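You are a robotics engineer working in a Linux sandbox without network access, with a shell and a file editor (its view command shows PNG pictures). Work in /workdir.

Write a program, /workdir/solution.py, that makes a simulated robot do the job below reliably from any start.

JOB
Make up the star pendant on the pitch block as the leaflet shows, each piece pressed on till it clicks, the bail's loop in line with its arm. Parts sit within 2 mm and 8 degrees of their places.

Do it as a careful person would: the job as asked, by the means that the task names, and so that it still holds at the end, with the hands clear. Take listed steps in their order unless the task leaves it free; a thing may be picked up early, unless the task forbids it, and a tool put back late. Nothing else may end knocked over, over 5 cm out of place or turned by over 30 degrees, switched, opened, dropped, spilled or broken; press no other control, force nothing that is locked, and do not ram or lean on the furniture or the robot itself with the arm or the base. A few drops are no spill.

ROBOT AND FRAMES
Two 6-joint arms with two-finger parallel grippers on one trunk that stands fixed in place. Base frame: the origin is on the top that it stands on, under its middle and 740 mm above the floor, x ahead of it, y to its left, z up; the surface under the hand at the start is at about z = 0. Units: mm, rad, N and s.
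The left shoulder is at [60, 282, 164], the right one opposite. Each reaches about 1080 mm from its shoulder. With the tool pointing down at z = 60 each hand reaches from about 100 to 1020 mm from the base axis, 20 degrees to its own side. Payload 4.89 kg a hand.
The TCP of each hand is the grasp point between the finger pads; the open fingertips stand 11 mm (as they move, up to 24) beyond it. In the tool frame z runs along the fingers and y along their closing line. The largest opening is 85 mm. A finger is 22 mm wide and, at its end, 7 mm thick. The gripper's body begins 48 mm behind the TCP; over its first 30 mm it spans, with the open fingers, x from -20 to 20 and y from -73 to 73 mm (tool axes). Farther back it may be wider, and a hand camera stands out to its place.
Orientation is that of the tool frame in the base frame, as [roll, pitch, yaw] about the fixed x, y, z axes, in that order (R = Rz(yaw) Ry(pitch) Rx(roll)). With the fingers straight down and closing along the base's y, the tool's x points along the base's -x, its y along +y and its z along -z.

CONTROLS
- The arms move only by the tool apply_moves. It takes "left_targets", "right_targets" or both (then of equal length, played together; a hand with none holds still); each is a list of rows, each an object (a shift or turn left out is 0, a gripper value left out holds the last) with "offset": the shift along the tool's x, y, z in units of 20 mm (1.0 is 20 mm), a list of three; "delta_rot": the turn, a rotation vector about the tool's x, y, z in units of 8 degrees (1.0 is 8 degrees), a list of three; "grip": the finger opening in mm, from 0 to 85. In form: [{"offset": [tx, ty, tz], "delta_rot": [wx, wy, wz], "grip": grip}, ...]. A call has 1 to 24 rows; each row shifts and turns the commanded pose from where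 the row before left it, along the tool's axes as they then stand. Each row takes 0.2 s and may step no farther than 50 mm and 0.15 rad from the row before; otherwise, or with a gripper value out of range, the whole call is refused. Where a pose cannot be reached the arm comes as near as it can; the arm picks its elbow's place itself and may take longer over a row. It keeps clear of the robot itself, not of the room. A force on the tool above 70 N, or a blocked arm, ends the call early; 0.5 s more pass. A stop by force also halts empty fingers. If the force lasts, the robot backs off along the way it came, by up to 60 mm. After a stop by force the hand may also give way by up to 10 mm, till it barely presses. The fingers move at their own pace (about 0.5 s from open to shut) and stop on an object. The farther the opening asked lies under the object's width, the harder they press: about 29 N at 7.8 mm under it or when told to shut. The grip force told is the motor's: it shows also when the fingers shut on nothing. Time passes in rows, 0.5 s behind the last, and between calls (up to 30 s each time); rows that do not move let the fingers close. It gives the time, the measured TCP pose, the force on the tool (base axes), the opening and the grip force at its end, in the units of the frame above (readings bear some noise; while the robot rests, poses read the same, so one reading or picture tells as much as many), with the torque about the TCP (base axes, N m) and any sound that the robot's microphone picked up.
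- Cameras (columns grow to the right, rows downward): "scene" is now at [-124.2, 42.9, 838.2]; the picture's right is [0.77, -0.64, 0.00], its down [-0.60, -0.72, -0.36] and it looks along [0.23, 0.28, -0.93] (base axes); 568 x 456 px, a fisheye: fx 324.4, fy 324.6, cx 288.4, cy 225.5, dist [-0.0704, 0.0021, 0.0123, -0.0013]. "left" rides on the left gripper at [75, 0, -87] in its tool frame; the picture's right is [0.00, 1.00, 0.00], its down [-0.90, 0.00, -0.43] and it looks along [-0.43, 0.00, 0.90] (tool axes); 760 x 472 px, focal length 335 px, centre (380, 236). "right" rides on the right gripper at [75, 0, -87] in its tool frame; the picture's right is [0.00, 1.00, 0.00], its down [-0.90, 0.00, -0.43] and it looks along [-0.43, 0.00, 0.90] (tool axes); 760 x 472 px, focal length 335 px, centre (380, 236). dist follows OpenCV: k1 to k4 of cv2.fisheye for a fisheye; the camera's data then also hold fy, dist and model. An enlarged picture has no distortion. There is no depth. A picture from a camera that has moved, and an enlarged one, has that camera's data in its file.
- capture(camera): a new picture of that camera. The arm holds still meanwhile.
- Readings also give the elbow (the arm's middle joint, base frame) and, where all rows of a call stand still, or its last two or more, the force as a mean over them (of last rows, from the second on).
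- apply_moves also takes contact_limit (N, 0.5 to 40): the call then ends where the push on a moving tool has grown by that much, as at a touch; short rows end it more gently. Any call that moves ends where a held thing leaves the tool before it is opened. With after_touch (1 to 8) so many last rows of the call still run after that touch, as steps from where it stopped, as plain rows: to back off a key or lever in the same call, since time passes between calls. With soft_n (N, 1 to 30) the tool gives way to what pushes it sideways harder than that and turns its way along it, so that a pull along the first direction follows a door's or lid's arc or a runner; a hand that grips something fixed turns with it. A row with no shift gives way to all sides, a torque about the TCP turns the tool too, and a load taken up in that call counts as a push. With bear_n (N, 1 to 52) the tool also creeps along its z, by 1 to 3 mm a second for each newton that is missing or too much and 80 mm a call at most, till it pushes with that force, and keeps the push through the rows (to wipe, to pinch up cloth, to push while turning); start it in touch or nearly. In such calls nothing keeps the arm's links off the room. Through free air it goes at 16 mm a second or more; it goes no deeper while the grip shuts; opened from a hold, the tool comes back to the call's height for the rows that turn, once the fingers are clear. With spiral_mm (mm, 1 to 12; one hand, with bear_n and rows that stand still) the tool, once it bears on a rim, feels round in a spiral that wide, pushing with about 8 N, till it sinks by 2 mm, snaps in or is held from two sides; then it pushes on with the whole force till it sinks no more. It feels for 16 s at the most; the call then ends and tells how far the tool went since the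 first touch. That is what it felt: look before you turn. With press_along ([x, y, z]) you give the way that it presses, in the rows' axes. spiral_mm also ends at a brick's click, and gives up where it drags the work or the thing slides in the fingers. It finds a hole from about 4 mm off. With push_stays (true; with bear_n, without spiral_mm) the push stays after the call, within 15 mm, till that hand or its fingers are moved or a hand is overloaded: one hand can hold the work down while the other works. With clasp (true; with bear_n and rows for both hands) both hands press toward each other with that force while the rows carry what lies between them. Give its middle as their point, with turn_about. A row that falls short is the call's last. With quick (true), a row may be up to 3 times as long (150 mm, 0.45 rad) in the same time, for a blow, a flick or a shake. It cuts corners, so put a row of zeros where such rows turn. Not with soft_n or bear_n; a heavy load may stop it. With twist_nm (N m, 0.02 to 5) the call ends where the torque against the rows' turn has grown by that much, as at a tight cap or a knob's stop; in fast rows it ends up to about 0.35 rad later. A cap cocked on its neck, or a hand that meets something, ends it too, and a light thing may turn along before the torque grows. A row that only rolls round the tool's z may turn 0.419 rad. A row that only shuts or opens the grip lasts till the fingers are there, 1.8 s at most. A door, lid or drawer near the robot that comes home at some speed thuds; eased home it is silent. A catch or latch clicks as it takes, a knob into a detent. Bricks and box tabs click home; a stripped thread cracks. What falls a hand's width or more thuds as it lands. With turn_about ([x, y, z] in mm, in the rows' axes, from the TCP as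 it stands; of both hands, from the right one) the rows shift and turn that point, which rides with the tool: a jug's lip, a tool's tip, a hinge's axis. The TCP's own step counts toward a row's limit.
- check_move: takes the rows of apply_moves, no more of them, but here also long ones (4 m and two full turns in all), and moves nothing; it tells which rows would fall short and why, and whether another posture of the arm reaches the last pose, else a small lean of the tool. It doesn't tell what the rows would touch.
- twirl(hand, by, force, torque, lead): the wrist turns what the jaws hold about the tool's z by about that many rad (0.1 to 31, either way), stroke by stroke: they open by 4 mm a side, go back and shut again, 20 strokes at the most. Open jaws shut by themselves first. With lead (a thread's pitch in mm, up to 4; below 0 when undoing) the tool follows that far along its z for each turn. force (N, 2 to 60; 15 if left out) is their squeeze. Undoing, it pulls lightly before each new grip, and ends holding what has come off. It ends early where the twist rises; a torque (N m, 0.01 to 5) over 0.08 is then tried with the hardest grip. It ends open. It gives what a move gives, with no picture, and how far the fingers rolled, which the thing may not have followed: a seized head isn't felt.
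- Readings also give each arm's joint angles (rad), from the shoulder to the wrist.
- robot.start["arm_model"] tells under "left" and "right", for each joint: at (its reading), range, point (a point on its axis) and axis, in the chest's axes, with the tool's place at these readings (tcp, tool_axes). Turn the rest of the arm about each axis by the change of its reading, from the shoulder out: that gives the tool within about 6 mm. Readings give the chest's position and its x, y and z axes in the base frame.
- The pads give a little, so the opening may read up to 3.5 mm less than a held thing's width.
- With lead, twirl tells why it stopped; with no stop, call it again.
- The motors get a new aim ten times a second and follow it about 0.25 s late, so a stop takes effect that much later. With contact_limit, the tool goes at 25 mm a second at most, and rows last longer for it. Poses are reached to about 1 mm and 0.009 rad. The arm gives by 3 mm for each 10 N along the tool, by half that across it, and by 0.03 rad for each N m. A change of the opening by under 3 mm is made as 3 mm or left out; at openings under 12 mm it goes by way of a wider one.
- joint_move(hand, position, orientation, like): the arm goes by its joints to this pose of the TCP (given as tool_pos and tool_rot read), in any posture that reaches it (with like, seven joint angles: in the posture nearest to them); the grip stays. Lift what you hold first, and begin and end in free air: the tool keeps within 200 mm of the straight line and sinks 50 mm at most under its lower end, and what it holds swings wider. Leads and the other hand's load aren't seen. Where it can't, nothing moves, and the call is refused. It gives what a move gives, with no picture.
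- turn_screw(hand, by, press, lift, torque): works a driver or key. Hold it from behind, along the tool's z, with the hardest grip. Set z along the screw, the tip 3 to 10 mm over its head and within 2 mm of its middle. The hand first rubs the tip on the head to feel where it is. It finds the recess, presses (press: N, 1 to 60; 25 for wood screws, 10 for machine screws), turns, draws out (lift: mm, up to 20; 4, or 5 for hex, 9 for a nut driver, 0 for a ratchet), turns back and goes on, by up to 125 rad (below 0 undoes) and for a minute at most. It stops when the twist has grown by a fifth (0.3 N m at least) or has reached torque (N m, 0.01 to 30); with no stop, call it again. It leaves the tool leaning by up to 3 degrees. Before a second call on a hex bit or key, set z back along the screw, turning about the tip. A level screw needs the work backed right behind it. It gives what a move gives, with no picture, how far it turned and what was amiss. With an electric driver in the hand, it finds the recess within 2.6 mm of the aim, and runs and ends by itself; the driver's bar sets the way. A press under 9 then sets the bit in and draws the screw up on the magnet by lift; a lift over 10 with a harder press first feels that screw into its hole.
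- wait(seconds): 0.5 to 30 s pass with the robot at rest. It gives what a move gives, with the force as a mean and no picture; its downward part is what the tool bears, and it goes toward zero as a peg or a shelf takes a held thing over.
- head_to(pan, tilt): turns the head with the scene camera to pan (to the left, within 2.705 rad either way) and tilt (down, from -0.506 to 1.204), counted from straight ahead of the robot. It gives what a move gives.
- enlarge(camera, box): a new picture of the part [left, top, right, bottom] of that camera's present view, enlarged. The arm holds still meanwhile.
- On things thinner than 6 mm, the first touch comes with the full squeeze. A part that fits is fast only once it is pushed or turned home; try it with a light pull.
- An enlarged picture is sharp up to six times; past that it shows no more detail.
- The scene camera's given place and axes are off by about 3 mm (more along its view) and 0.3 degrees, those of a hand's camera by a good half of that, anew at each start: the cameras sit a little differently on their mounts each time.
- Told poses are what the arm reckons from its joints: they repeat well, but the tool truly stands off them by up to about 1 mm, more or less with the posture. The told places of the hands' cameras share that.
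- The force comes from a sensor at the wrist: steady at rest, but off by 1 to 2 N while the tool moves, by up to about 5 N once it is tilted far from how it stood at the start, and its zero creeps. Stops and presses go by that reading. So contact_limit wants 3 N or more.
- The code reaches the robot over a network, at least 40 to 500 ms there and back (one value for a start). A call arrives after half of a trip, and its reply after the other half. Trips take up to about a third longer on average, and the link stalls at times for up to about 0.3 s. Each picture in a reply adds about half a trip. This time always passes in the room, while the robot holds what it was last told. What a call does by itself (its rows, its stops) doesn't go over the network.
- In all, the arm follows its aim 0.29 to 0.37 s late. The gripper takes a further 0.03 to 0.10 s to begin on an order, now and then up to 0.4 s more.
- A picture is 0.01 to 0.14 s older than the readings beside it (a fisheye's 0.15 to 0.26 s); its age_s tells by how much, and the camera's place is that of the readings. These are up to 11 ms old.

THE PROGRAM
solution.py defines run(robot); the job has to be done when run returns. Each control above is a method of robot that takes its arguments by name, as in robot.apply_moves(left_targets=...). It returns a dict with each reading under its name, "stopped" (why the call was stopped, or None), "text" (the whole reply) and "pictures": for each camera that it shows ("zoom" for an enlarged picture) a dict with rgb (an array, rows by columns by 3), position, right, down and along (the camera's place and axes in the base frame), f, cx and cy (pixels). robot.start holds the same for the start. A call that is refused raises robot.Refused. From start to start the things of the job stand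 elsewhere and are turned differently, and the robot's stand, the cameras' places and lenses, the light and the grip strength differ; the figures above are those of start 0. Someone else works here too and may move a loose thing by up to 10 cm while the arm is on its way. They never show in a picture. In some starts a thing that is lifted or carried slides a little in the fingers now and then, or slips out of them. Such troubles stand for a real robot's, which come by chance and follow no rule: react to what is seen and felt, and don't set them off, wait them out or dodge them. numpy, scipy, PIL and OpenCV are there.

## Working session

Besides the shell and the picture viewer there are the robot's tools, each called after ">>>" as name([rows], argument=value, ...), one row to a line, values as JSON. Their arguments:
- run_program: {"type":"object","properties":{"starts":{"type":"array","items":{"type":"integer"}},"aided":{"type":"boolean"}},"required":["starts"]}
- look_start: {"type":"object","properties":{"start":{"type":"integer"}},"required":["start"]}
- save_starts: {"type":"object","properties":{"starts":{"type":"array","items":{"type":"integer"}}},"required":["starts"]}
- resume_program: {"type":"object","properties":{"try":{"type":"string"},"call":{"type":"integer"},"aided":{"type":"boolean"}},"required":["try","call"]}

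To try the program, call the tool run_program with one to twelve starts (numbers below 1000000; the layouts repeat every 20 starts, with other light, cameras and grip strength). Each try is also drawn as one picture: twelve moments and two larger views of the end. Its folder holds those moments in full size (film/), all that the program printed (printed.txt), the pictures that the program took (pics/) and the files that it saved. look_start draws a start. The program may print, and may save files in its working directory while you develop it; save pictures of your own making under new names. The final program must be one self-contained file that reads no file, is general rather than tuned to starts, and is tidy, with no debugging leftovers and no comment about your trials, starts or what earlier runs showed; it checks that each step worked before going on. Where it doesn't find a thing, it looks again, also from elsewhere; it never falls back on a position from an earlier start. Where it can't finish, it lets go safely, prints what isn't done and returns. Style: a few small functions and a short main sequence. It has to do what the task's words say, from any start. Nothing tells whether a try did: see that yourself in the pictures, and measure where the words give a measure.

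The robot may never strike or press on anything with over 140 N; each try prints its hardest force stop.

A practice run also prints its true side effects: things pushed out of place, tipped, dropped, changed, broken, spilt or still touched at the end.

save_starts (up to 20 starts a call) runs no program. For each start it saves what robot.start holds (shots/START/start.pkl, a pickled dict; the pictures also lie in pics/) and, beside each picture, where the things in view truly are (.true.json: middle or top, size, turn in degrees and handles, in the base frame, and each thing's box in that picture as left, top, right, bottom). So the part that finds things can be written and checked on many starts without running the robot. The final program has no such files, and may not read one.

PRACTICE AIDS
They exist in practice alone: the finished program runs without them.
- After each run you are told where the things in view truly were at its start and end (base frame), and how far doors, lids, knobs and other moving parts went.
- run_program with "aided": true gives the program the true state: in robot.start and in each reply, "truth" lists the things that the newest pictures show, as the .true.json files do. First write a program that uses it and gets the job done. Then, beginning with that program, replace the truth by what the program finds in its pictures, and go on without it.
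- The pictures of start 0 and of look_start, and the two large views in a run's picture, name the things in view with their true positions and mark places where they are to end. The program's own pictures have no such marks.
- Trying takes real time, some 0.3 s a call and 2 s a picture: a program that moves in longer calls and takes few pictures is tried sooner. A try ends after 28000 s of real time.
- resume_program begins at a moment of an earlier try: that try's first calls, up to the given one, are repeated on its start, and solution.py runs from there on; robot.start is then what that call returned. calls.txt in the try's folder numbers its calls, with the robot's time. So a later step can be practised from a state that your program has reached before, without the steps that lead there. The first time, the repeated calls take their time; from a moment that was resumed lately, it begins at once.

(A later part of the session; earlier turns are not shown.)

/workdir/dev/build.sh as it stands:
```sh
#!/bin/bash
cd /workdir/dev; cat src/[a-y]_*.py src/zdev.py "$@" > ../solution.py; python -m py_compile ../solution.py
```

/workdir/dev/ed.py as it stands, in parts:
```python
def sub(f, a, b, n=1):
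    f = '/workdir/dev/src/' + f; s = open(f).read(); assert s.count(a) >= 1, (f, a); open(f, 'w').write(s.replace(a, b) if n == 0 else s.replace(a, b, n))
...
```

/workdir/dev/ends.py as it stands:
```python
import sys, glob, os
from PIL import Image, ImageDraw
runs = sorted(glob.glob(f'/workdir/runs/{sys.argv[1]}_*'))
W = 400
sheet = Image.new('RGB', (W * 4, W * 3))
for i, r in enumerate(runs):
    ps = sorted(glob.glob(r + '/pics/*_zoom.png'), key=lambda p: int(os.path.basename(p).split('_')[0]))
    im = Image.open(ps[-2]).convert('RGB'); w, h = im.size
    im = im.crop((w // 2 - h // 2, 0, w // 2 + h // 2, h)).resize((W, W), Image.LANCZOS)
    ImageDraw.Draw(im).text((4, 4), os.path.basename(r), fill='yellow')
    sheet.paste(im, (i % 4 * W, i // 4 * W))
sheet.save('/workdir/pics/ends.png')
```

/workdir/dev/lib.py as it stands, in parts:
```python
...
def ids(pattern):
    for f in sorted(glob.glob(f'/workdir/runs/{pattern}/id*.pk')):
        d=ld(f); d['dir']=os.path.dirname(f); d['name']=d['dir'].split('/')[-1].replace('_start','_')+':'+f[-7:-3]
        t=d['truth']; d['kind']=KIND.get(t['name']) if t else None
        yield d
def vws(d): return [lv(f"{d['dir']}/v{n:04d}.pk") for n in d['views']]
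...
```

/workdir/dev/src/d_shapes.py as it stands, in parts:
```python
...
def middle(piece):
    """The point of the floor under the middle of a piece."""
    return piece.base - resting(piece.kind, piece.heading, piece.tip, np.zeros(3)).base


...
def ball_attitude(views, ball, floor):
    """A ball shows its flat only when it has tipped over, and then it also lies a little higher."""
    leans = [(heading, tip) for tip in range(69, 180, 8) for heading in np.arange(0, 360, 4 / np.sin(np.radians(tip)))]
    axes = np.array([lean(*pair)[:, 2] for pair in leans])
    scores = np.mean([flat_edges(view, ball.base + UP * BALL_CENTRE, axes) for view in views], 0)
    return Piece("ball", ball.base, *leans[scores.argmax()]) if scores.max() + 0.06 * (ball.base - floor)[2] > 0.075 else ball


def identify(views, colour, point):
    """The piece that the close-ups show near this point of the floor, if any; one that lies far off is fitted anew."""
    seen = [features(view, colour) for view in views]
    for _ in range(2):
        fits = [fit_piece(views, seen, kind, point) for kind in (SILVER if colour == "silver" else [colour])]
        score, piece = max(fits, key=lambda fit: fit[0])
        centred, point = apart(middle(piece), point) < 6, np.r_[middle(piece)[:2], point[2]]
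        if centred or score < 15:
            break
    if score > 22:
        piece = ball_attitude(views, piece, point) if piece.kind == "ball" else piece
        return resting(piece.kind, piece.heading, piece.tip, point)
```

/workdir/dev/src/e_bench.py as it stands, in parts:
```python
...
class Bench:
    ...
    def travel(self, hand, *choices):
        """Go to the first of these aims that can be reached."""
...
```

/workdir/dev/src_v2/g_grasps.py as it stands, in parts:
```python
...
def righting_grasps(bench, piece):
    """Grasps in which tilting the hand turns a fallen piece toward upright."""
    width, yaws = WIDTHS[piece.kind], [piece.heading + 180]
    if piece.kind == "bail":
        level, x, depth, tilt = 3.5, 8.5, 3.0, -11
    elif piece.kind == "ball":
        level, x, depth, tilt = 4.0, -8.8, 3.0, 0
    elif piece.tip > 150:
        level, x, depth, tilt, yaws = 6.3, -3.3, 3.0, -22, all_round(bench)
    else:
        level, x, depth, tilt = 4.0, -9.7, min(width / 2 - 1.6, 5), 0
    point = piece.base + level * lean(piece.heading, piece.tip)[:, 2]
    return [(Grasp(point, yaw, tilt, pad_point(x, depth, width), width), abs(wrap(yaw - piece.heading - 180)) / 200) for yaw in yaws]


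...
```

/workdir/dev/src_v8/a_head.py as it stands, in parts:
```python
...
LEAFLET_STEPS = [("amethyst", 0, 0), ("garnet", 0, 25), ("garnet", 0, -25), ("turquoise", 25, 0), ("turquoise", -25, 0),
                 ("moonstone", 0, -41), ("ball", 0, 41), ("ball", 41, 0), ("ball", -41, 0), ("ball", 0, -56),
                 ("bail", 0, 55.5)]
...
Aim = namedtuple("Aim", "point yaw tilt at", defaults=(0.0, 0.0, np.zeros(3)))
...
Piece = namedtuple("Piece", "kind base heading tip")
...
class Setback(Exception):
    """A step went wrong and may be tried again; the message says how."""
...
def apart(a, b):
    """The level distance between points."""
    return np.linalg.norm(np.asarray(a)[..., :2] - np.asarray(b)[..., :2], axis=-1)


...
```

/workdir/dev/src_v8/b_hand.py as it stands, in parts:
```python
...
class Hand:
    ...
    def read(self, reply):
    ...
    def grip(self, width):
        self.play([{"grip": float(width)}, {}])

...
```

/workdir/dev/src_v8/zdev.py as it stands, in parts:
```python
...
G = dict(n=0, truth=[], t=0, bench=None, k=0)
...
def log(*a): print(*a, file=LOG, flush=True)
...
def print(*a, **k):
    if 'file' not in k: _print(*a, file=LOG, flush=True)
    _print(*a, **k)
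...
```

View /workdir/pics/w.png

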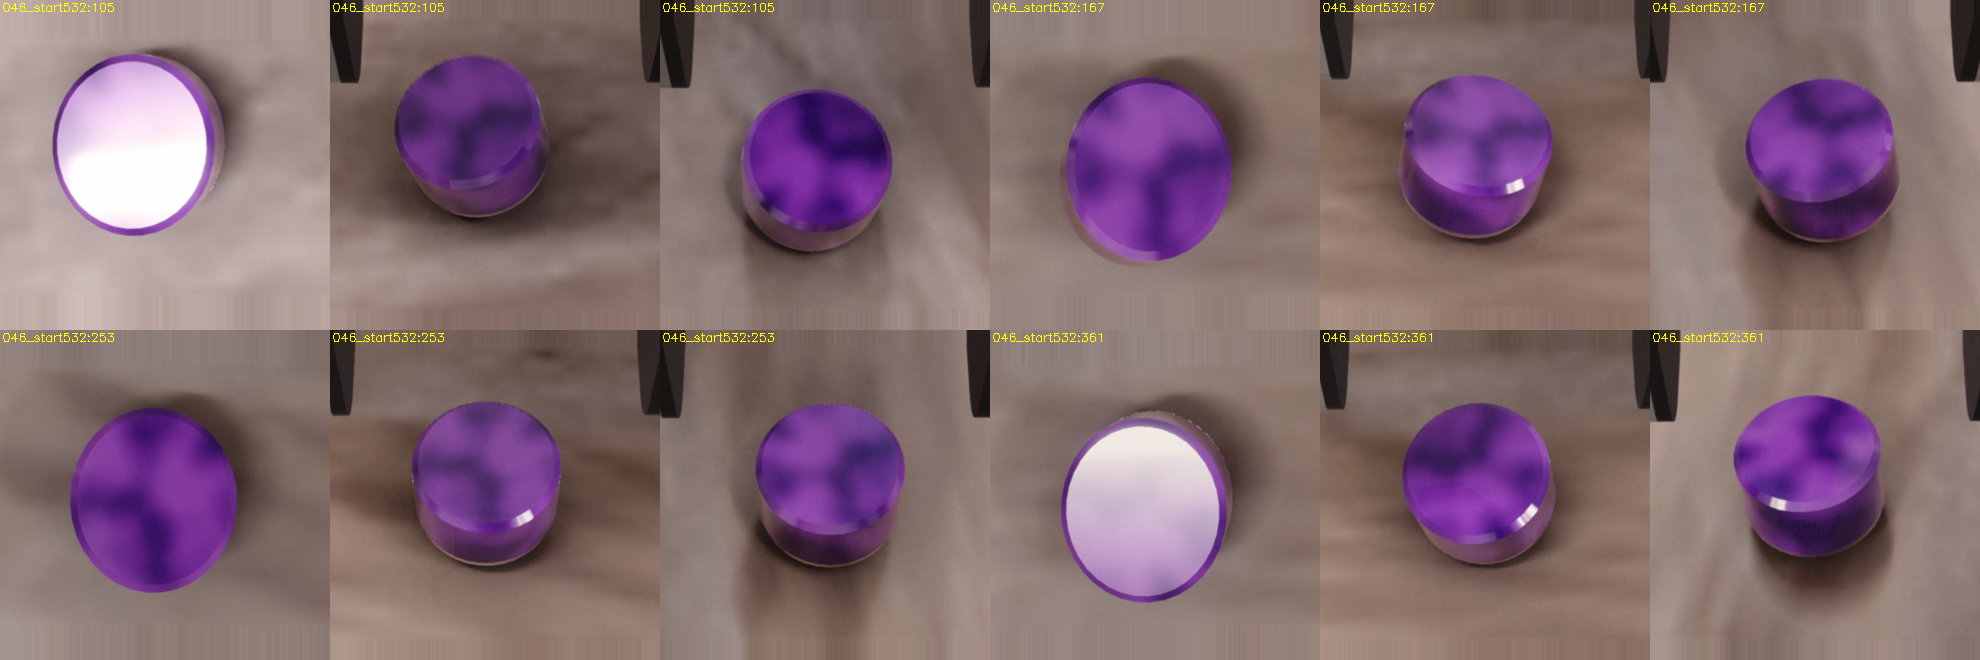

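```bash
cd /workdir/dev; cat > p5.py <<'E'
import re,glob,numpy as np,collections
R=collections.defaultdict(list)
for f in sorted(glob.glob('/workdir/runs/0[234][0-9]_*/log.txt')):
    if int(f.split('/')[-2][:3])<25: continue
    L=open(f).read().split('\n')
    for i,l in enumerate(L):
        m=re.search(r"identify amethyst \[(.*?)\].*TRUTH \('amethyst', \[.*?\], (\S+), (\d+)\)",l)
        q=m and re.search(r'fit_piece -> \((\S+), \(amethyst, \[(.*?)\], (\S+), (\d+)\)',L[i-1])
        if q:
            fl=float(m[1].split()[2]); z=float(q[2].split()[2]); tt=int(m[3]); tip=int(q[4])
            R['up' if tt<30 else 'side' if tt<150 else 'inv', 0 if tip==0 else 90 if tip==90 else 180, fl>20].append((round(z-fl,2) if tip==0 else 0,round(float(q[1]))))
for k in sorted(R): print(k,len(R[k]),sorted(R[k]) if k[1]==0 else sorted(s for _,s in R[k]))
E
python p5.py
```

```text
('inv', 0, False) 5 [(1.85, 28), (1.85, 29), (1.85, 33), (1.85, 48), (1.85, 89)]
('inv', 90, False) 2 [12, 18]
('inv', 90, True) 2 [48, 51]
('inv', 180, False) 11 [18, 30, 35, 37, 42, 43, 44, 65, 72, 76, 78]
('inv', 180, True) 4 [51, 54, 64, 69]
('side', 90, False) 9 [-8, 18, 36, 36, 60, 65, 68, 90, 139]
('up', 0, False) 55 [(-1.6, 68), (-1.6, 102), (-1.35, 68), (-1.35, 78), (-1.25, 103), (-1.2, 84), (-1.2, 89), (-1.1, 107), (-0.95, 58), (-0.75, 41), (-0.75, 61), (-0.7, 76), (-0.6, 68), (-0.6, 100), (-0.5, 57), (-0.5, 99), (-0.45, 56), (-0.45, 113), (-0.4, 84), (-0.4, 96), (-0.35, 75), (-0.3, 61), (-0.25, 73), (-0.25, 100), (-0.25, 115), (-0.2, 106), (-0.2, 107), (-0.2, 123), (-0.15, 74), (-0.05, 39), (-0.05, 84), (-0.05, 93), (0.0, 54), (0.0, 64), (0.0, 64), (0.0, 83), (0.0, 127), (0.05, 82), (0.05, 93), (0.05, 96), (0.05, 101), (0.1, 79), (0.1, 102), (0.15, 83), (0.15, 90), (0.2, 49), (0.2, 71), (0.25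, 91), (0.25, 106), (0.3, 88), (0.3, 101), (0.35, 43), (0.6, 96), (0.6, 116), (1.1, 48)]
('up', 180, True) 2 [-28, 40]
```

```bash
cd /workdir/dev; python - <<'E'
from ed import *
sub('d_shapes.py','''        piece = ball_attitude(views, piece, point) if piece.kind == "ball" else piece
''','''        if piece.kind == "ball":
            piece = ball_attitude(views, piece, point)
        elif piece.kind == "amethyst" and not piece.tip and piece.base[2] > point[2] + 1.6:
            piece = piece._replace(tip=180)  # upside down it has nearly the same outline, only higher
''')
E
cat > q14.py <<'E'
from lib import *
import multiprocessing as mp, random
cv2.setNumThreads(1)
D=[d for d in ids('04[46]*') if d['views']]
far=[d for d in D if d['piece'] and apart(middle(Piece(*d['piece'])),d['point'])>6]
none=[d for d in D if not d['piece']]; random.seed(1); random.shuffle(none); random.shuffle(far)
D=far[:36]+none[:24]+[d for d in D if d['name'] in('046_527:0465','046_532:0105','046_532:0167','046_535:1371')]
def f(d):
    p=identify(vws(d),d['colour'],d['point']); return p and tuple(p)
if __name__=='__main__':
    with mp.Pool(2) as P: R=P.map(f,D)
    for d,p in zip(D,R):
        o=d['piece']
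        if (p is None)!=(o is None) or p and (p[0]!=o[0] or abs(p[3]-o[3])>15 or apart(middle(Piece(*p)),middle(Piece(*o)))>0.5):
            print(d['name'],d['colour'],'old',o and (o[0],middle(Piece(*o)),o[3]),'new',p and (p[0],middle(Piece(*p)),p[3]),d['truth'] and (d['kind'],d['truth']['centre'],d['truth']['tilt']))
    print(len(D),len(far),len(none))
E
time timeout 400 python q14.py
```

```text
046_536:1249 silver old ('moonstone', array([259.05, 153.22,  23.7 ]), 90) new ('ball', array([260.25, 153.37,  23.7 ]), 0) None
046_535:1557 silver old ('ball', array([310.28, 185.07,  23.7 ]), 0) new ('ball', array([309.93, 185.02,  23.7 ]), 85) ('ball', [310.0, 185.0, 28.0], 0)
046_527:0465 silver old ('ball', array([223.72, 106.57,  23.7 ]), 69) new ('moonstone', array([223.82, 106.67,  23.7 ]), 0) ('moonstone', [224.0, 107.0, 30.0], 0)
046_536:1354 silver old ('moonstone', array([260.17, 153.29,  23.7 ]), 90) new ('ball', array([262.82, 153.14,  23.7 ]), 0) ('ball', [263.0, 152.0, 29.0], 2)
046_532:0220 amethyst old ('amethyst', array([319.6 , 153.57,  23.7 ]), 169) new ('amethyst', array([319.95, 153.97,  23.7 ]), 180) ('amethyst', [320.0, 154.0, 32.0], 180)
046_536:1399 silver old ('moonstone', array([259.81, 153.4 ,  23.7 ]), 90) new ('ball', array([262.91, 153.25,  23.7 ]), 0) ('ball', [263.0, 152.0, 29.0], 2)
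046_535:1371 silver old ('ball', array([228.24, 180.17,  23.7 ]), 85) new ('moonstone', array([228.84, 180.62,  23.7 ]), 0) ('moonstone', [229.0, 180.0, 30.0], 0)
046_527:0465 silver old ('ball', array([223.72, 106.57,  23.7 ]), 69) new ('moonstone', array([223.82, 106.67,  23.7 ]), 0) ('moonstone', [224.0, 107.0, 30.0], 0)
046_532:0105 amethyst old ('amethyst', array([ 211.36, -202.31,    0.  ]), 0) new ('amethyst', array([ 211.36, -202.31,    0.  ]), 180) ('amethyst', [211.0, -204.0, 9.0], 169)
046_532:0167 amethyst old ('amethyst', array([ 379.71, -311.83,    0.  ]), 0) new ('amethyst', array([ 379.71, -311.83,    0.  ]), 180) ('amethyst', [379.0, -311.0, 8.0], 169)
046_535:1371 silver old ('ball', array([228.24, 180.17,  23.7 ]), 85) new ('moonstone', array([228.84, 180.62,  23.7 ]), 0) ('moonstone', [229.0, 180.0, 30.0], 0)
56 28 249
real	2m37.981s
user	5m5.108s
sys	0m1.465s
```

```bash
cd /workdir/dev; rm -rf src_v9; cp -r src src_v9; cat src/[a-y]_*.py > final_v9.py; cp final_v9.py ../solution.py; python -m py_compile ../solution.py; awk 'length>135' ../solution.py | cut -c1-150; grep -n "local(" ../solution.py | cut -c1-150
```

```text
        if len(chosen) < count and all(abs(wrap(yaw - other)) >= 100 for other in chosen) and bench.route(hand, Aim(point, yaw, 0, at)):
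572:def local(pose, point):
589:            if (abs(local(pose, point))[:2] < half).all():
738:        behind, along, _ = local(bench.leaflet, spot.point)
763:                spots = [spot for spot in spots if spot.strength > 0.1 and abs(local(bench.block, spot.point))[:2].max() > 58]
1176:        if score > 0.6 and local(bench.leaflet, bench.star[:3])[0] < 0:
```

>>> run_program(starts=[534,507,512,513,514,515,516,517,518,519,520,521])

```text
start 534: the program ran to its end; ended at 1450 s after 908 calls; force stops 0; side effects: none; picture: runs/047_start534/film.png
truly, at the start (base frame, mm): pitch block middle [313.0, 94.0, 12.0], turned 77.0 degrees; big silver star middle [307.0, 304.0, 17.0], turned -83.0 degrees; drilled silver ball middle [386.0, -45.0, 4.0], turned 1.0 degrees; leaflet middle [532.0, 55.0, 133.0], turned -90.0 degrees; plate tray middle [308.0, 304.0, 7.0], turned -83.0 degrees
truly, at the end (base frame, mm): pitch block middle [313.0, 94.0, 12.0], turned 77.0 degrees; big silver star middle [312.0, 94.0, 26.0], turned 77.0 degrees; amethyst middle [311.0, 94.0, 32.0], turned -157.0 degrees; garnet setting middle [336.0, 89.0, 30.0], turned -124.0 degrees; garnet setting middle [287.0, 100.0, 30.0], turned -138.0 degrees; turquoise setting middle [306.0, 70.0, 30.0], turned 145.0 degrees; turquoise setting middle [317.0, 119.0, 30.0], turned 3.0 degrees; moonstone setting middle [351.0, 85.0, 30.0], turned -79.0 degrees; drilled silver ball middle [320.0, 134.0, 28.0], turned -80.0 degrees; drilled silver ball middle [302.0, 55.0, 28.0], turned -38.0 degrees; drilled silver ball middle [271.0, 104.0, 28.0], turned -125.0 degrees; drilled silver ball middle [366.0, 82.0, 28.0], turned 99.0 degrees; bail middle [257.0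, 107.0, 34.0], turned 77.0 degrees; stone tray middle [303.0, -125.0, 7.0], turned -90.0 degrees
Trying again: the fingers did not get the ball
Trying again: stopped in row 4 (right hand): the held thing left the tool; the commanded pose is now the measured one
The pendant is made up.

start 507: the program ran to its end; ended at 1157 s after 811 calls; force stops 0; side effects: none; picture: runs/047_start507/film.png
truly, at the start (base frame, mm): pitch block middle [269.0, 104.0, 12.0], turned -92.0 degrees; big silver star middle [262.0, 273.0, 17.0], turned -84.0 degrees; amethyst middle [295.0, -167.0, 15.0], turned -159.0 degrees; leaflet middle [491.0, 36.0, 133.0], turned -97.0 degrees; plate tray middle [263.0, 273.0, 7.0], turned -84.0 degrees
truly, at the end (base frame, mm): pitch block middle [269.0, 104.0, 12.0], turned -93.0 degrees; big silver star middle [270.0, 104.0, 26.0], turned -93.0 degrees; amethyst middle [271.0, 104.0, 32.0], turned 178.0 degrees; garnet setting middle [296.0, 102.0, 30.0], turned -180.0 degrees; garnet setting middle [246.0, 105.0, 30.0], turned -49.0 degrees; turquoise setting middle [270.0, 79.0, 30.0], turned 135.0 degrees; turquoise setting middle [272.0, 129.0, 30.0], turned -11.0 degrees; moonstone setting middle [230.0, 106.0, 30.0], turned 140.0 degrees; drilled silver ball middle [269.0, 63.0, 28.0], turned -43.0 degrees; drilled silver ball middle [312.0, 102.0, 28.0], turned -134.0 degrees; drilled silver ball middle [215.0, 106.0, 28.0], turned -69.0 degrees; drilled silver ball middle [273.0, 145.0, 28.0], turned -173.0 degrees; bail middle [326.0, 101.0, 34.0], turned -92.0 degrees; stone tray middle [253.0, -125.0, 7.0], turned -90.0 degrees; leaflet middle [491.0, 36.0, 133.0], turned -97.0 degrees
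Trying again: the fingers did not get the turquoise
The pendant is made up.

start 512: the program ran to its end; ended at 1354 s after 792 calls; force stops 0; side effects: none; picture: runs/047_start512/film.png
truly, at the start (base frame, mm): pitch block middle [318.0, 154.0, 12.0], turned -92.0 degrees; big silver star middle [297.0, 355.0, 17.0], turned -111.0 degrees; amethyst middle [211.0, -204.0, 9.0], turned -79.0 degrees; turquoise setting middle [351.0, -25.0, 12.0], turned 61.0 degrees; drilled silver ball middle [351.0, 12.0, 10.0], turned 106.0 degrees; leaflet middle [546.0, 2.0, 133.0], turned -80.0 degrees; plate tray middle [298.0, 354.0, 7.0], turned -111.0 degrees; stone tray middle [311.0, -70.0, 7.0], turned -89.0 degrees
truly, at the end (base frame, mm): pitch block middle [318.0, 154.0, 12.0], turned -92.0 degrees; big silver star middle [319.0, 154.0, 26.0], turned -92.0 degrees; amethyst middle [320.0, 154.0, 32.0], turned 30.0 degrees; garnet setting middle [345.0, 153.0, 30.0], turned -58.0 degrees; garnet setting middle [295.0, 155.0, 30.0], turned -28.0 degrees; turquoise setting middle [321.0, 179.0, 30.0], turned 172.0 degrees; turquoise setting middle [319.0, 129.0, 30.0], turned -107.0 degrees; moonstone setting middle [279.0, 155.0, 30.0], turned 154.0 degrees; drilled silver ball middle [321.0, 195.0, 28.0], turned -73.0 degrees; drilled silver ball middle [318.0, 113.0, 28.0], turned 9.0 degrees; drilled silver ball middle [264.0, 156.0, 28.0], turned 175.0 degrees; drilled silver ball middle [361.0, 152.0, 28.0], turned 33.0 degrees; bail middle [375.0, 151.0, 34.0], turned -92.0 degrees; stone tray middle [310.0, -70.0, 7.0], turned -89.0 degrees; leaflet middle [546.0, 2.0, 133.0], turned -80.0 degrees
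The pendant is made up.

start 513: the program ran to its end; ended at 1862 s after 1076 calls; force stops 0; side effects: none; picture: runs/047_start513/film.png
truly, at the start (base frame, mm): pitch block middle [267.0, 124.0, 12.0], turned -99.0 degrees; big silver star middle [271.0, 309.0, 17.0], turned -88.0 degrees; leaflet middle [491.0, 65.0, 133.0], turned -97.0 degrees; plate tray middle [272.0, 309.0, 7.0], turned -88.0 degrees
truly, at the end (base frame, mm): pitch block middle [268.0, 124.0, 12.0], turned -99.0 degrees; big silver star middle [268.0, 124.0, 26.0], turned -99.0 degrees; amethyst middle [269.0, 124.0, 32.0], turned -12.0 degrees; garnet setting middle [294.0, 120.0, 30.0], turned -115.0 degrees; garnet setting middle [245.0, 128.0, 30.0], turned -140.0 degrees; turquoise setting middle [266.0, 99.0, 30.0], turned -57.0 degrees; turquoise setting middle [273.0, 149.0, 30.0], turned 151.0 degrees; moonstone setting middle [229.0, 130.0, 30.0], turned 137.0 degrees; drilled silver ball middle [276.0, 165.0, 28.0], turned 128.0 degrees; drilled silver ball middle [214.0, 133.0, 28.0], turned -17.0 degrees; drilled silver ball middle [263.0, 84.0, 28.0], turned -165.0 degrees; drilled silver ball middle [310.0, 118.0, 28.0], turned -136.0 degrees; bail middle [324.0, 116.0, 34.0], turned -99.0 degrees; stone tray middle [253.0, -75.0, 7.0], turned -90.0 degrees
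Trying again: the fingers met something above the ball
Trying again: the bail did not click
The pendant is made up.

start 514: the program ran to its end; ended at 1298 s after 783 calls; force stops 0; side effects: none; picture: runs/047_start514/film.png
truly, at the start (base frame, mm): pitch block middle [313.0, 94.0, 12.0], turned 77.0 degrees; big silver star middle [307.0, 304.0, 17.0], turned -83.0 degrees; amethyst middle [263.0, -165.0, 15.0], turned -90.0 degrees; leaflet middle [532.0, 55.0, 133.0], turned -90.0 degrees; plate tray middle [308.0, 304.0, 7.0], turned -83.0 degrees
truly, at the end (base frame, mm): pitch block middle [313.0, 94.0, 12.0], turned 77.0 degrees; big silver star middle [312.0, 94.0, 26.0], turned 77.0 degrees; amethyst middle [311.0, 94.0, 32.0], turned -157.0 degrees; garnet setting middle [287.0, 100.0, 30.0], turned 55.0 degrees; garnet setting middle [336.0, 89.0, 30.0], turned 37.0 degrees; turquoise setting middle [306.0, 70.0, 30.0], turned 145.0 degrees; turquoise setting middle [317.0, 119.0, 30.0], turned -35.0 degrees; moonstone setting middle [351.0, 85.0, 30.0], turned -81.0 degrees; drilled silver ball middle [271.0, 104.0, 28.0], turned -126.0 degrees; drilled silver ball middle [302.0, 54.0, 28.0], turned -101.0 degrees; drilled silver ball middle [321.0, 134.0, 28.0], turned 148.0 degrees; drilled silver ball middle [366.0, 82.0, 28.0], turned 98.0 degrees; bail middle [257.0, 107.0, 34.0], turned 77.0 degrees; stone tray middle [303.0, -125.0, 7.0], turned -90.0 degrees
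Trying again: stopped in row 24 (right hand): the held thing left the tool; the commanded pose is now the measured one
The pendant is made up.

start 515: the program ran to its end; ended at 1067 s after 715 calls; force stops 0; side effects: none; picture: runs/047_start515/film.png
truly, at the start (base frame, mm): pitch block middle [312.0, 140.0, 12.0], turned -86.0 degrees; big silver star middle [293.0, 342.0, 17.0], turned -101.0 degrees; leaflet middle [545.0, 159.0, 133.0], turned -100.0 degrees; stone tray middle [303.0, -75.0, 7.0], turned -90.0 degrees; plate tray middle [294.0, 342.0, 7.0], turned -101.0 degrees
truly, at the end (base frame, mm): pitch block middle [312.0, 140.0, 12.0], turned -86.0 degrees; big silver star middle [313.0, 140.0, 26.0], turned -85.0 degrees; amethyst middle [314.0, 140.0, 32.0], turned -129.0 degrees; garnet setting middle [339.0, 142.0, 30.0], turned 24.0 degrees; garnet setting middle [289.0, 138.0, 30.0], turned -155.0 degrees; turquoise setting middle [316.0, 115.0, 30.0], turned -108.0 degrees; turquoise setting middle [312.0, 165.0, 30.0], turned 20.0 degrees; moonstone setting middle [274.0, 137.0, 30.0], turned 143.0 degrees; drilled silver ball middle [311.0, 181.0, 28.0], turned -108.0 degrees; drilled silver ball middle [259.0, 135.0, 28.0], turned 117.0 degrees; drilled silver ball middle [355.0, 143.0, 28.0], turned 23.0 degrees; drilled silver ball middle [318.0, 99.0, 28.0], turned -155.0 degrees; bail middle [370.0, 144.0, 34.0], turned -86.0 degrees; stone tray middle [317.0, -81.0, 7.0], turned -79.0 degrees; leaflet middle [545.0, 159.0, 133.0], turned -100.0 degrees
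Trying again: the fingers did not get the amethyst
Trying again: the ball stuck to a pin of the tray
The pendant is made up.

start 516: the program ran to its end; ended at 1490 s after 1035 calls; force stops 0; side effects: none; picture: runs/047_start516/film.png
truly, at the start (base frame, mm): pitch block middle [318.0, 146.0, 12.0], turned -97.0 degrees; big silver star middle [297.0, 337.0, 17.0], turned -89.0 degrees; leaflet middle [527.0, 108.0, 133.0], turned -88.0 degrees; plate tray middle [298.0, 337.0, 7.0], turned -89.0 degrees
truly, at the end (base frame, mm): pitch block middle [317.0, 147.0, 12.0], turned -97.0 degrees; big silver star middle [318.0, 147.0, 26.0], turned -97.0 degrees; amethyst middle [319.0, 147.0, 32.0], turned 79.0 degrees; garnet setting middle [344.0, 144.0, 30.0], turned 12.0 degrees; garnet setting middle [294.0, 150.0, 30.0], turned -58.0 degrees; turquoise setting middle [316.0, 122.0, 30.0], turned -118.0 degrees; turquoise setting middle [322.0, 171.0, 30.0], turned -167.0 degrees; moonstone setting middle [278.0, 151.0, 30.0], turned 101.0 degrees; drilled silver ball middle [263.0, 153.0, 28.0], turned 41.0 degrees; drilled silver ball middle [324.0, 187.0, 28.0], turned 110.0 degrees; drilled silver ball middle [360.0, 142.0, 28.0], turned -134.0 degrees; drilled silver ball middle [314.0, 106.0, 28.0], turned 106.0 degrees; bail middle [374.0, 140.0, 34.0], turned -96.0 degrees; stone tray middle [307.0, -77.0, 7.0], turned -91.0 degrees
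The pendant is made up.

start 517: the program ran to its end; ended at 1200 s after 990 calls; force stops 0; side effects: none; picture: runs/047_start517/film.png
truly, at the start (base frame, mm): pitch block middle [319.0, 126.0, 12.0], turned 91.0 degrees; big silver star middle [301.0, 358.0, 17.0], turned -99.0 degrees; leaflet middle [519.0, 139.0, 133.0], turned -91.0 degrees; plate tray middle [302.0, 358.0, 7.0], turned -99.0 degrees
truly, at the end (base frame, mm): pitch block middle [320.0, 125.0, 12.0], turned 91.0 degrees; big silver star middle [318.0, 125.0, 26.0], turned 91.0 degrees; amethyst middle [317.0, 125.0, 32.0], turned 155.0 degrees; garnet setting middle [292.0, 125.0, 30.0], turned 24.0 degrees; garnet setting middle [342.0, 126.0, 30.0], turned -32.0 degrees; turquoise setting middle [318.0, 100.0, 30.0], turned 129.0 degrees; turquoise setting middle [317.0, 150.0, 30.0], turned -154.0 degrees; moonstone setting middle [358.0, 126.0, 30.0], turned 147.0 degrees; drilled silver ball middle [317.0, 166.0, 28.0], turned -161.0 degrees; drilled silver ball middle [373.0, 126.0, 28.0], turned 83.0 degrees; drilled silver ball middle [318.0, 84.0, 28.0], turned 28.0 degrees; drilled silver ball middle [276.0, 125.0, 28.0], turned 109.0 degrees; bail middle [262.0, 124.0, 34.0], turned -89.0 degrees; stone tray middle [303.0, -75.0, 7.0], turned -90.0 degrees; leaflet middle [519.0, 139.0, 133.0], turned -91.0 degrees
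Trying again: the fingers did not get the moonstone
Trying again: stopped in row 15 (right hand): the held thing left the tool; the commanded pose is now the measured one
The pendant is made up.

start 518: the program ran to its end; ended at 1191 s after 853 calls; force stops 0; side effects: none; picture: runs/047_start518/film.png
truly, at the start (base frame, mm): pitch block middle [305.0, 152.0, 12.0], turned -89.0 degrees; big silver star middle [299.0, 311.0, 17.0], turned -88.0 degrees; amethyst middle [263.0, -115.0, 15.0], turned -90.0 degrees; turquoise setting middle [399.0, -78.0, 6.0], turned 5.0 degrees; leaflet middle [543.0, 65.0, 133.0], turned -98.0 degrees; plate tray middle [300.0, 311.0, 7.0], turned -88.0 degrees; stone tray middle [303.0, -75.0, 7.0], turned -90.0 degrees
truly, at the end (base frame, mm): pitch block middle [306.0, 153.0, 12.0], turned -89.0 degrees; big silver star middle [306.0, 153.0, 26.0], turned -89.0 degrees; amethyst middle [307.0, 153.0, 32.0], turned -127.0 degrees; garnet setting middle [282.0, 152.0, 30.0], turned -47.0 degrees; garnet setting middle [332.0, 153.0, 30.0], turned -125.0 degrees; turquoise setting middle [308.0, 128.0, 30.0], turned 121.0 degrees; turquoise setting middle [307.0, 178.0, 30.0], turned 88.0 degrees; moonstone setting middle [266.0, 152.0, 30.0], turned 164.0 degrees; drilled silver ball middle [307.0, 194.0, 28.0], turned -26.0 degrees; drilled silver ball middle [348.0, 153.0, 28.0], turned 113.0 degrees; drilled silver ball middle [251.0, 152.0, 28.0], turned 92.0 degrees; drilled silver ball middle [308.0, 112.0, 28.0], turned -129.0 degrees; bail middle [363.0, 153.0, 34.0], turned 91.0 degrees; stone tray middle [303.0, -76.0, 7.0], turned -90.0 degrees
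Trying again: the fingers did not get the garnet
The pendant is made up.

start 519: the program ran to its end; ended at 953 s after 687 calls; force stops 0; side effects: none; picture: runs/047_start519/film.png
truly, at the start (base frame, mm): pitch block middle [278.0, 95.0, 12.0], turned -90.0 degrees; big silver star middle [269.0, 275.0, 17.0], turned -82.0 degrees; leaflet middle [488.0, 35.0, 133.0], turned -95.0 degrees; stone tray middle [253.0, -125.0, 7.0], turned -90.0 degrees
truly, at the end (base frame, mm): pitch block middle [278.0, 94.0, 12.0], turned -90.0 degrees; big silver star middle [279.0, 94.0, 26.0], turned -89.0 degrees; amethyst middle [280.0, 94.0, 32.0], turned -62.0 degrees; garnet setting middle [305.0, 95.0, 30.0], turned -40.0 degrees; garnet setting middle [255.0, 94.0, 30.0], turned 139.0 degrees; turquoise setting middle [280.0, 69.0, 30.0], turned -52.0 degrees; turquoise setting middle [279.0, 119.0, 30.0], turned -102.0 degrees; moonstone setting middle [239.0, 94.0, 30.0], turned 140.0 degrees; drilled silver ball middle [224.0, 94.0, 28.0], turned 116.0 degrees; drilled silver ball middle [280.0, 53.0, 28.0], turned -24.0 degrees; drilled silver ball middle [279.0, 135.0, 28.0], turned -23.0 degrees; drilled silver ball middle [321.0, 95.0, 28.0], turned 33.0 degrees; bail middle [335.0, 95.0, 34.0], turned -89.0 degrees; stone tray middle [253.0, -125.0, 7.0], turned -90.0 degrees; leaflet middle [488.0, 35.0, 133.0], turned -95.0 degrees
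The pendant is made up.

start 520: the program ran to its end; ended at 1033 s after 711 calls; force stops 0; side effects: none; picture: runs/047_start520/film.png
truly, at the start (base frame, mm): pitch block middle [312.0, 142.0, 12.0], turned -87.0 degrees; big silver star middle [303.0, 343.0, 17.0], turned -91.0 degrees; amethyst middle [267.0, -126.0, 15.0], turned 76.0 degrees; leaflet middle [535.0, 171.0, 133.0], turned -89.0 degrees; plate tray middle [304.0, 343.0, 7.0], turned -91.0 degrees; stone tray middle [303.0, -75.0, 7.0], turned -90.0 degrees
truly, at the end (base frame, mm): pitch block middle [312.0, 142.0, 12.0], turned -87.0 degrees; big silver star middle [313.0, 142.0, 26.0], turned -87.0 degrees; amethyst middle [314.0, 142.0, 32.0], turned 46.0 degrees; garnet setting middle [339.0, 143.0, 30.0], turned -155.0 degrees; garnet setting middle [289.0, 141.0, 30.0], turned -95.0 degrees; turquoise setting middle [316.0, 117.0, 30.0], turned 23.0 degrees; turquoise setting middle [313.0, 167.0, 30.0], turned -42.0 degrees; moonstone setting middle [273.0, 140.0, 30.0], turned 131.0 degrees; drilled silver ball middle [258.0, 139.0, 28.0], turned 80.0 degrees; drilled silver ball middle [312.0, 183.0, 28.0], turned -153.0 degrees; drilled silver ball middle [317.0, 101.0, 28.0], turned -112.0 degrees; drilled silver ball middle [355.0, 144.0, 28.0], turned -62.0 degrees; bail middle [370.0, 145.0, 34.0], turned -87.0 degrees; stone tray middle [303.0, -75.0, 7.0], turned -90.0 degrees; leaflet middle [535.0, 171.0, 133.0], turned -89.0 degrees
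The pendant is made up.

start 521: the program ran to its end; ended at 1313 s after 913 calls; force stops 0; side effects: none; picture: runs/047_start521/film.png
truly, at the start (base frame, mm): pitch block middle [303.0, 115.0, 12.0], turned -83.0 degrees; big silver star middle [299.0, 307.0, 17.0], turned -90.0 degrees; leaflet middle [543.0, 162.0, 133.0], turned -78.0 degrees; plate tray middle [300.0, 307.0, 7.0], turned -90.0 degrees
truly, at the end (base frame, mm): pitch block middle [302.0, 115.0, 12.0], turned -84.0 degrees; big silver star middle [303.0, 115.0, 26.0], turned -84.0 degrees; amethyst middle [304.0, 115.0, 32.0], turned 145.0 degrees; garnet setting middle [329.0, 118.0, 30.0], turned 75.0 degrees; garnet setting middle [280.0, 113.0, 30.0], turned -63.0 degrees; turquoise setting middle [307.0, 91.0, 30.0], turned 28.0 degrees; turquoise setting middle [302.0, 140.0, 30.0], turned -15.0 degrees; moonstone setting middle [264.0, 111.0, 30.0], turned 119.0 degrees; drilled silver ball middle [309.0, 75.0, 28.0], turned 7.0 degrees; drilled silver ball middle [249.0, 109.0, 28.0], turned 133.0 degrees; drilled silver ball middle [345.0, 120.0, 28.0], turned -17.0 degrees; drilled silver ball middle [300.0, 156.0, 28.0], turned 28.0 degrees; bail middle [360.0, 122.0, 34.0], turned 96.0 degrees; stone tray middle [303.0, -75.0, 7.0], turned -90.0 degrees; leaflet middle [543.0, 162.0, 133.0], turned -78.0 degrees
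Trying again: the bail did not go into its place
The pendant is made up.
```

```bash
cd /workdir/dev; python ends.py 047; cat > e32.py <<'E'

_lay = lay_star
def lay_star(bench, at, twist):
    if G.get('dropped'): return _lay(bench, at, twist)
    G['dropped'] = True
    rng = np.random.default_rng(int(abs(bench.right.mount).sum() * 1e5))
    p = bench.star[:3] + (bench.block[:3] - bench.star[:3]) * rng.uniform(0.3, 0.9); p[2] = 50
    bench.travel(bench.right, Aim(p, bench.right.yaw + rng.uniform(-30, 30), 0, at)); bench.right.grip(40)
    raise Setback('star dropped on purpose')
LEAFLET_STEPS_ALL = LEAFLET_STEPS
def fit_in(bench, *step): pass
E
./build.sh e32.py
```

```text
(no output)
```

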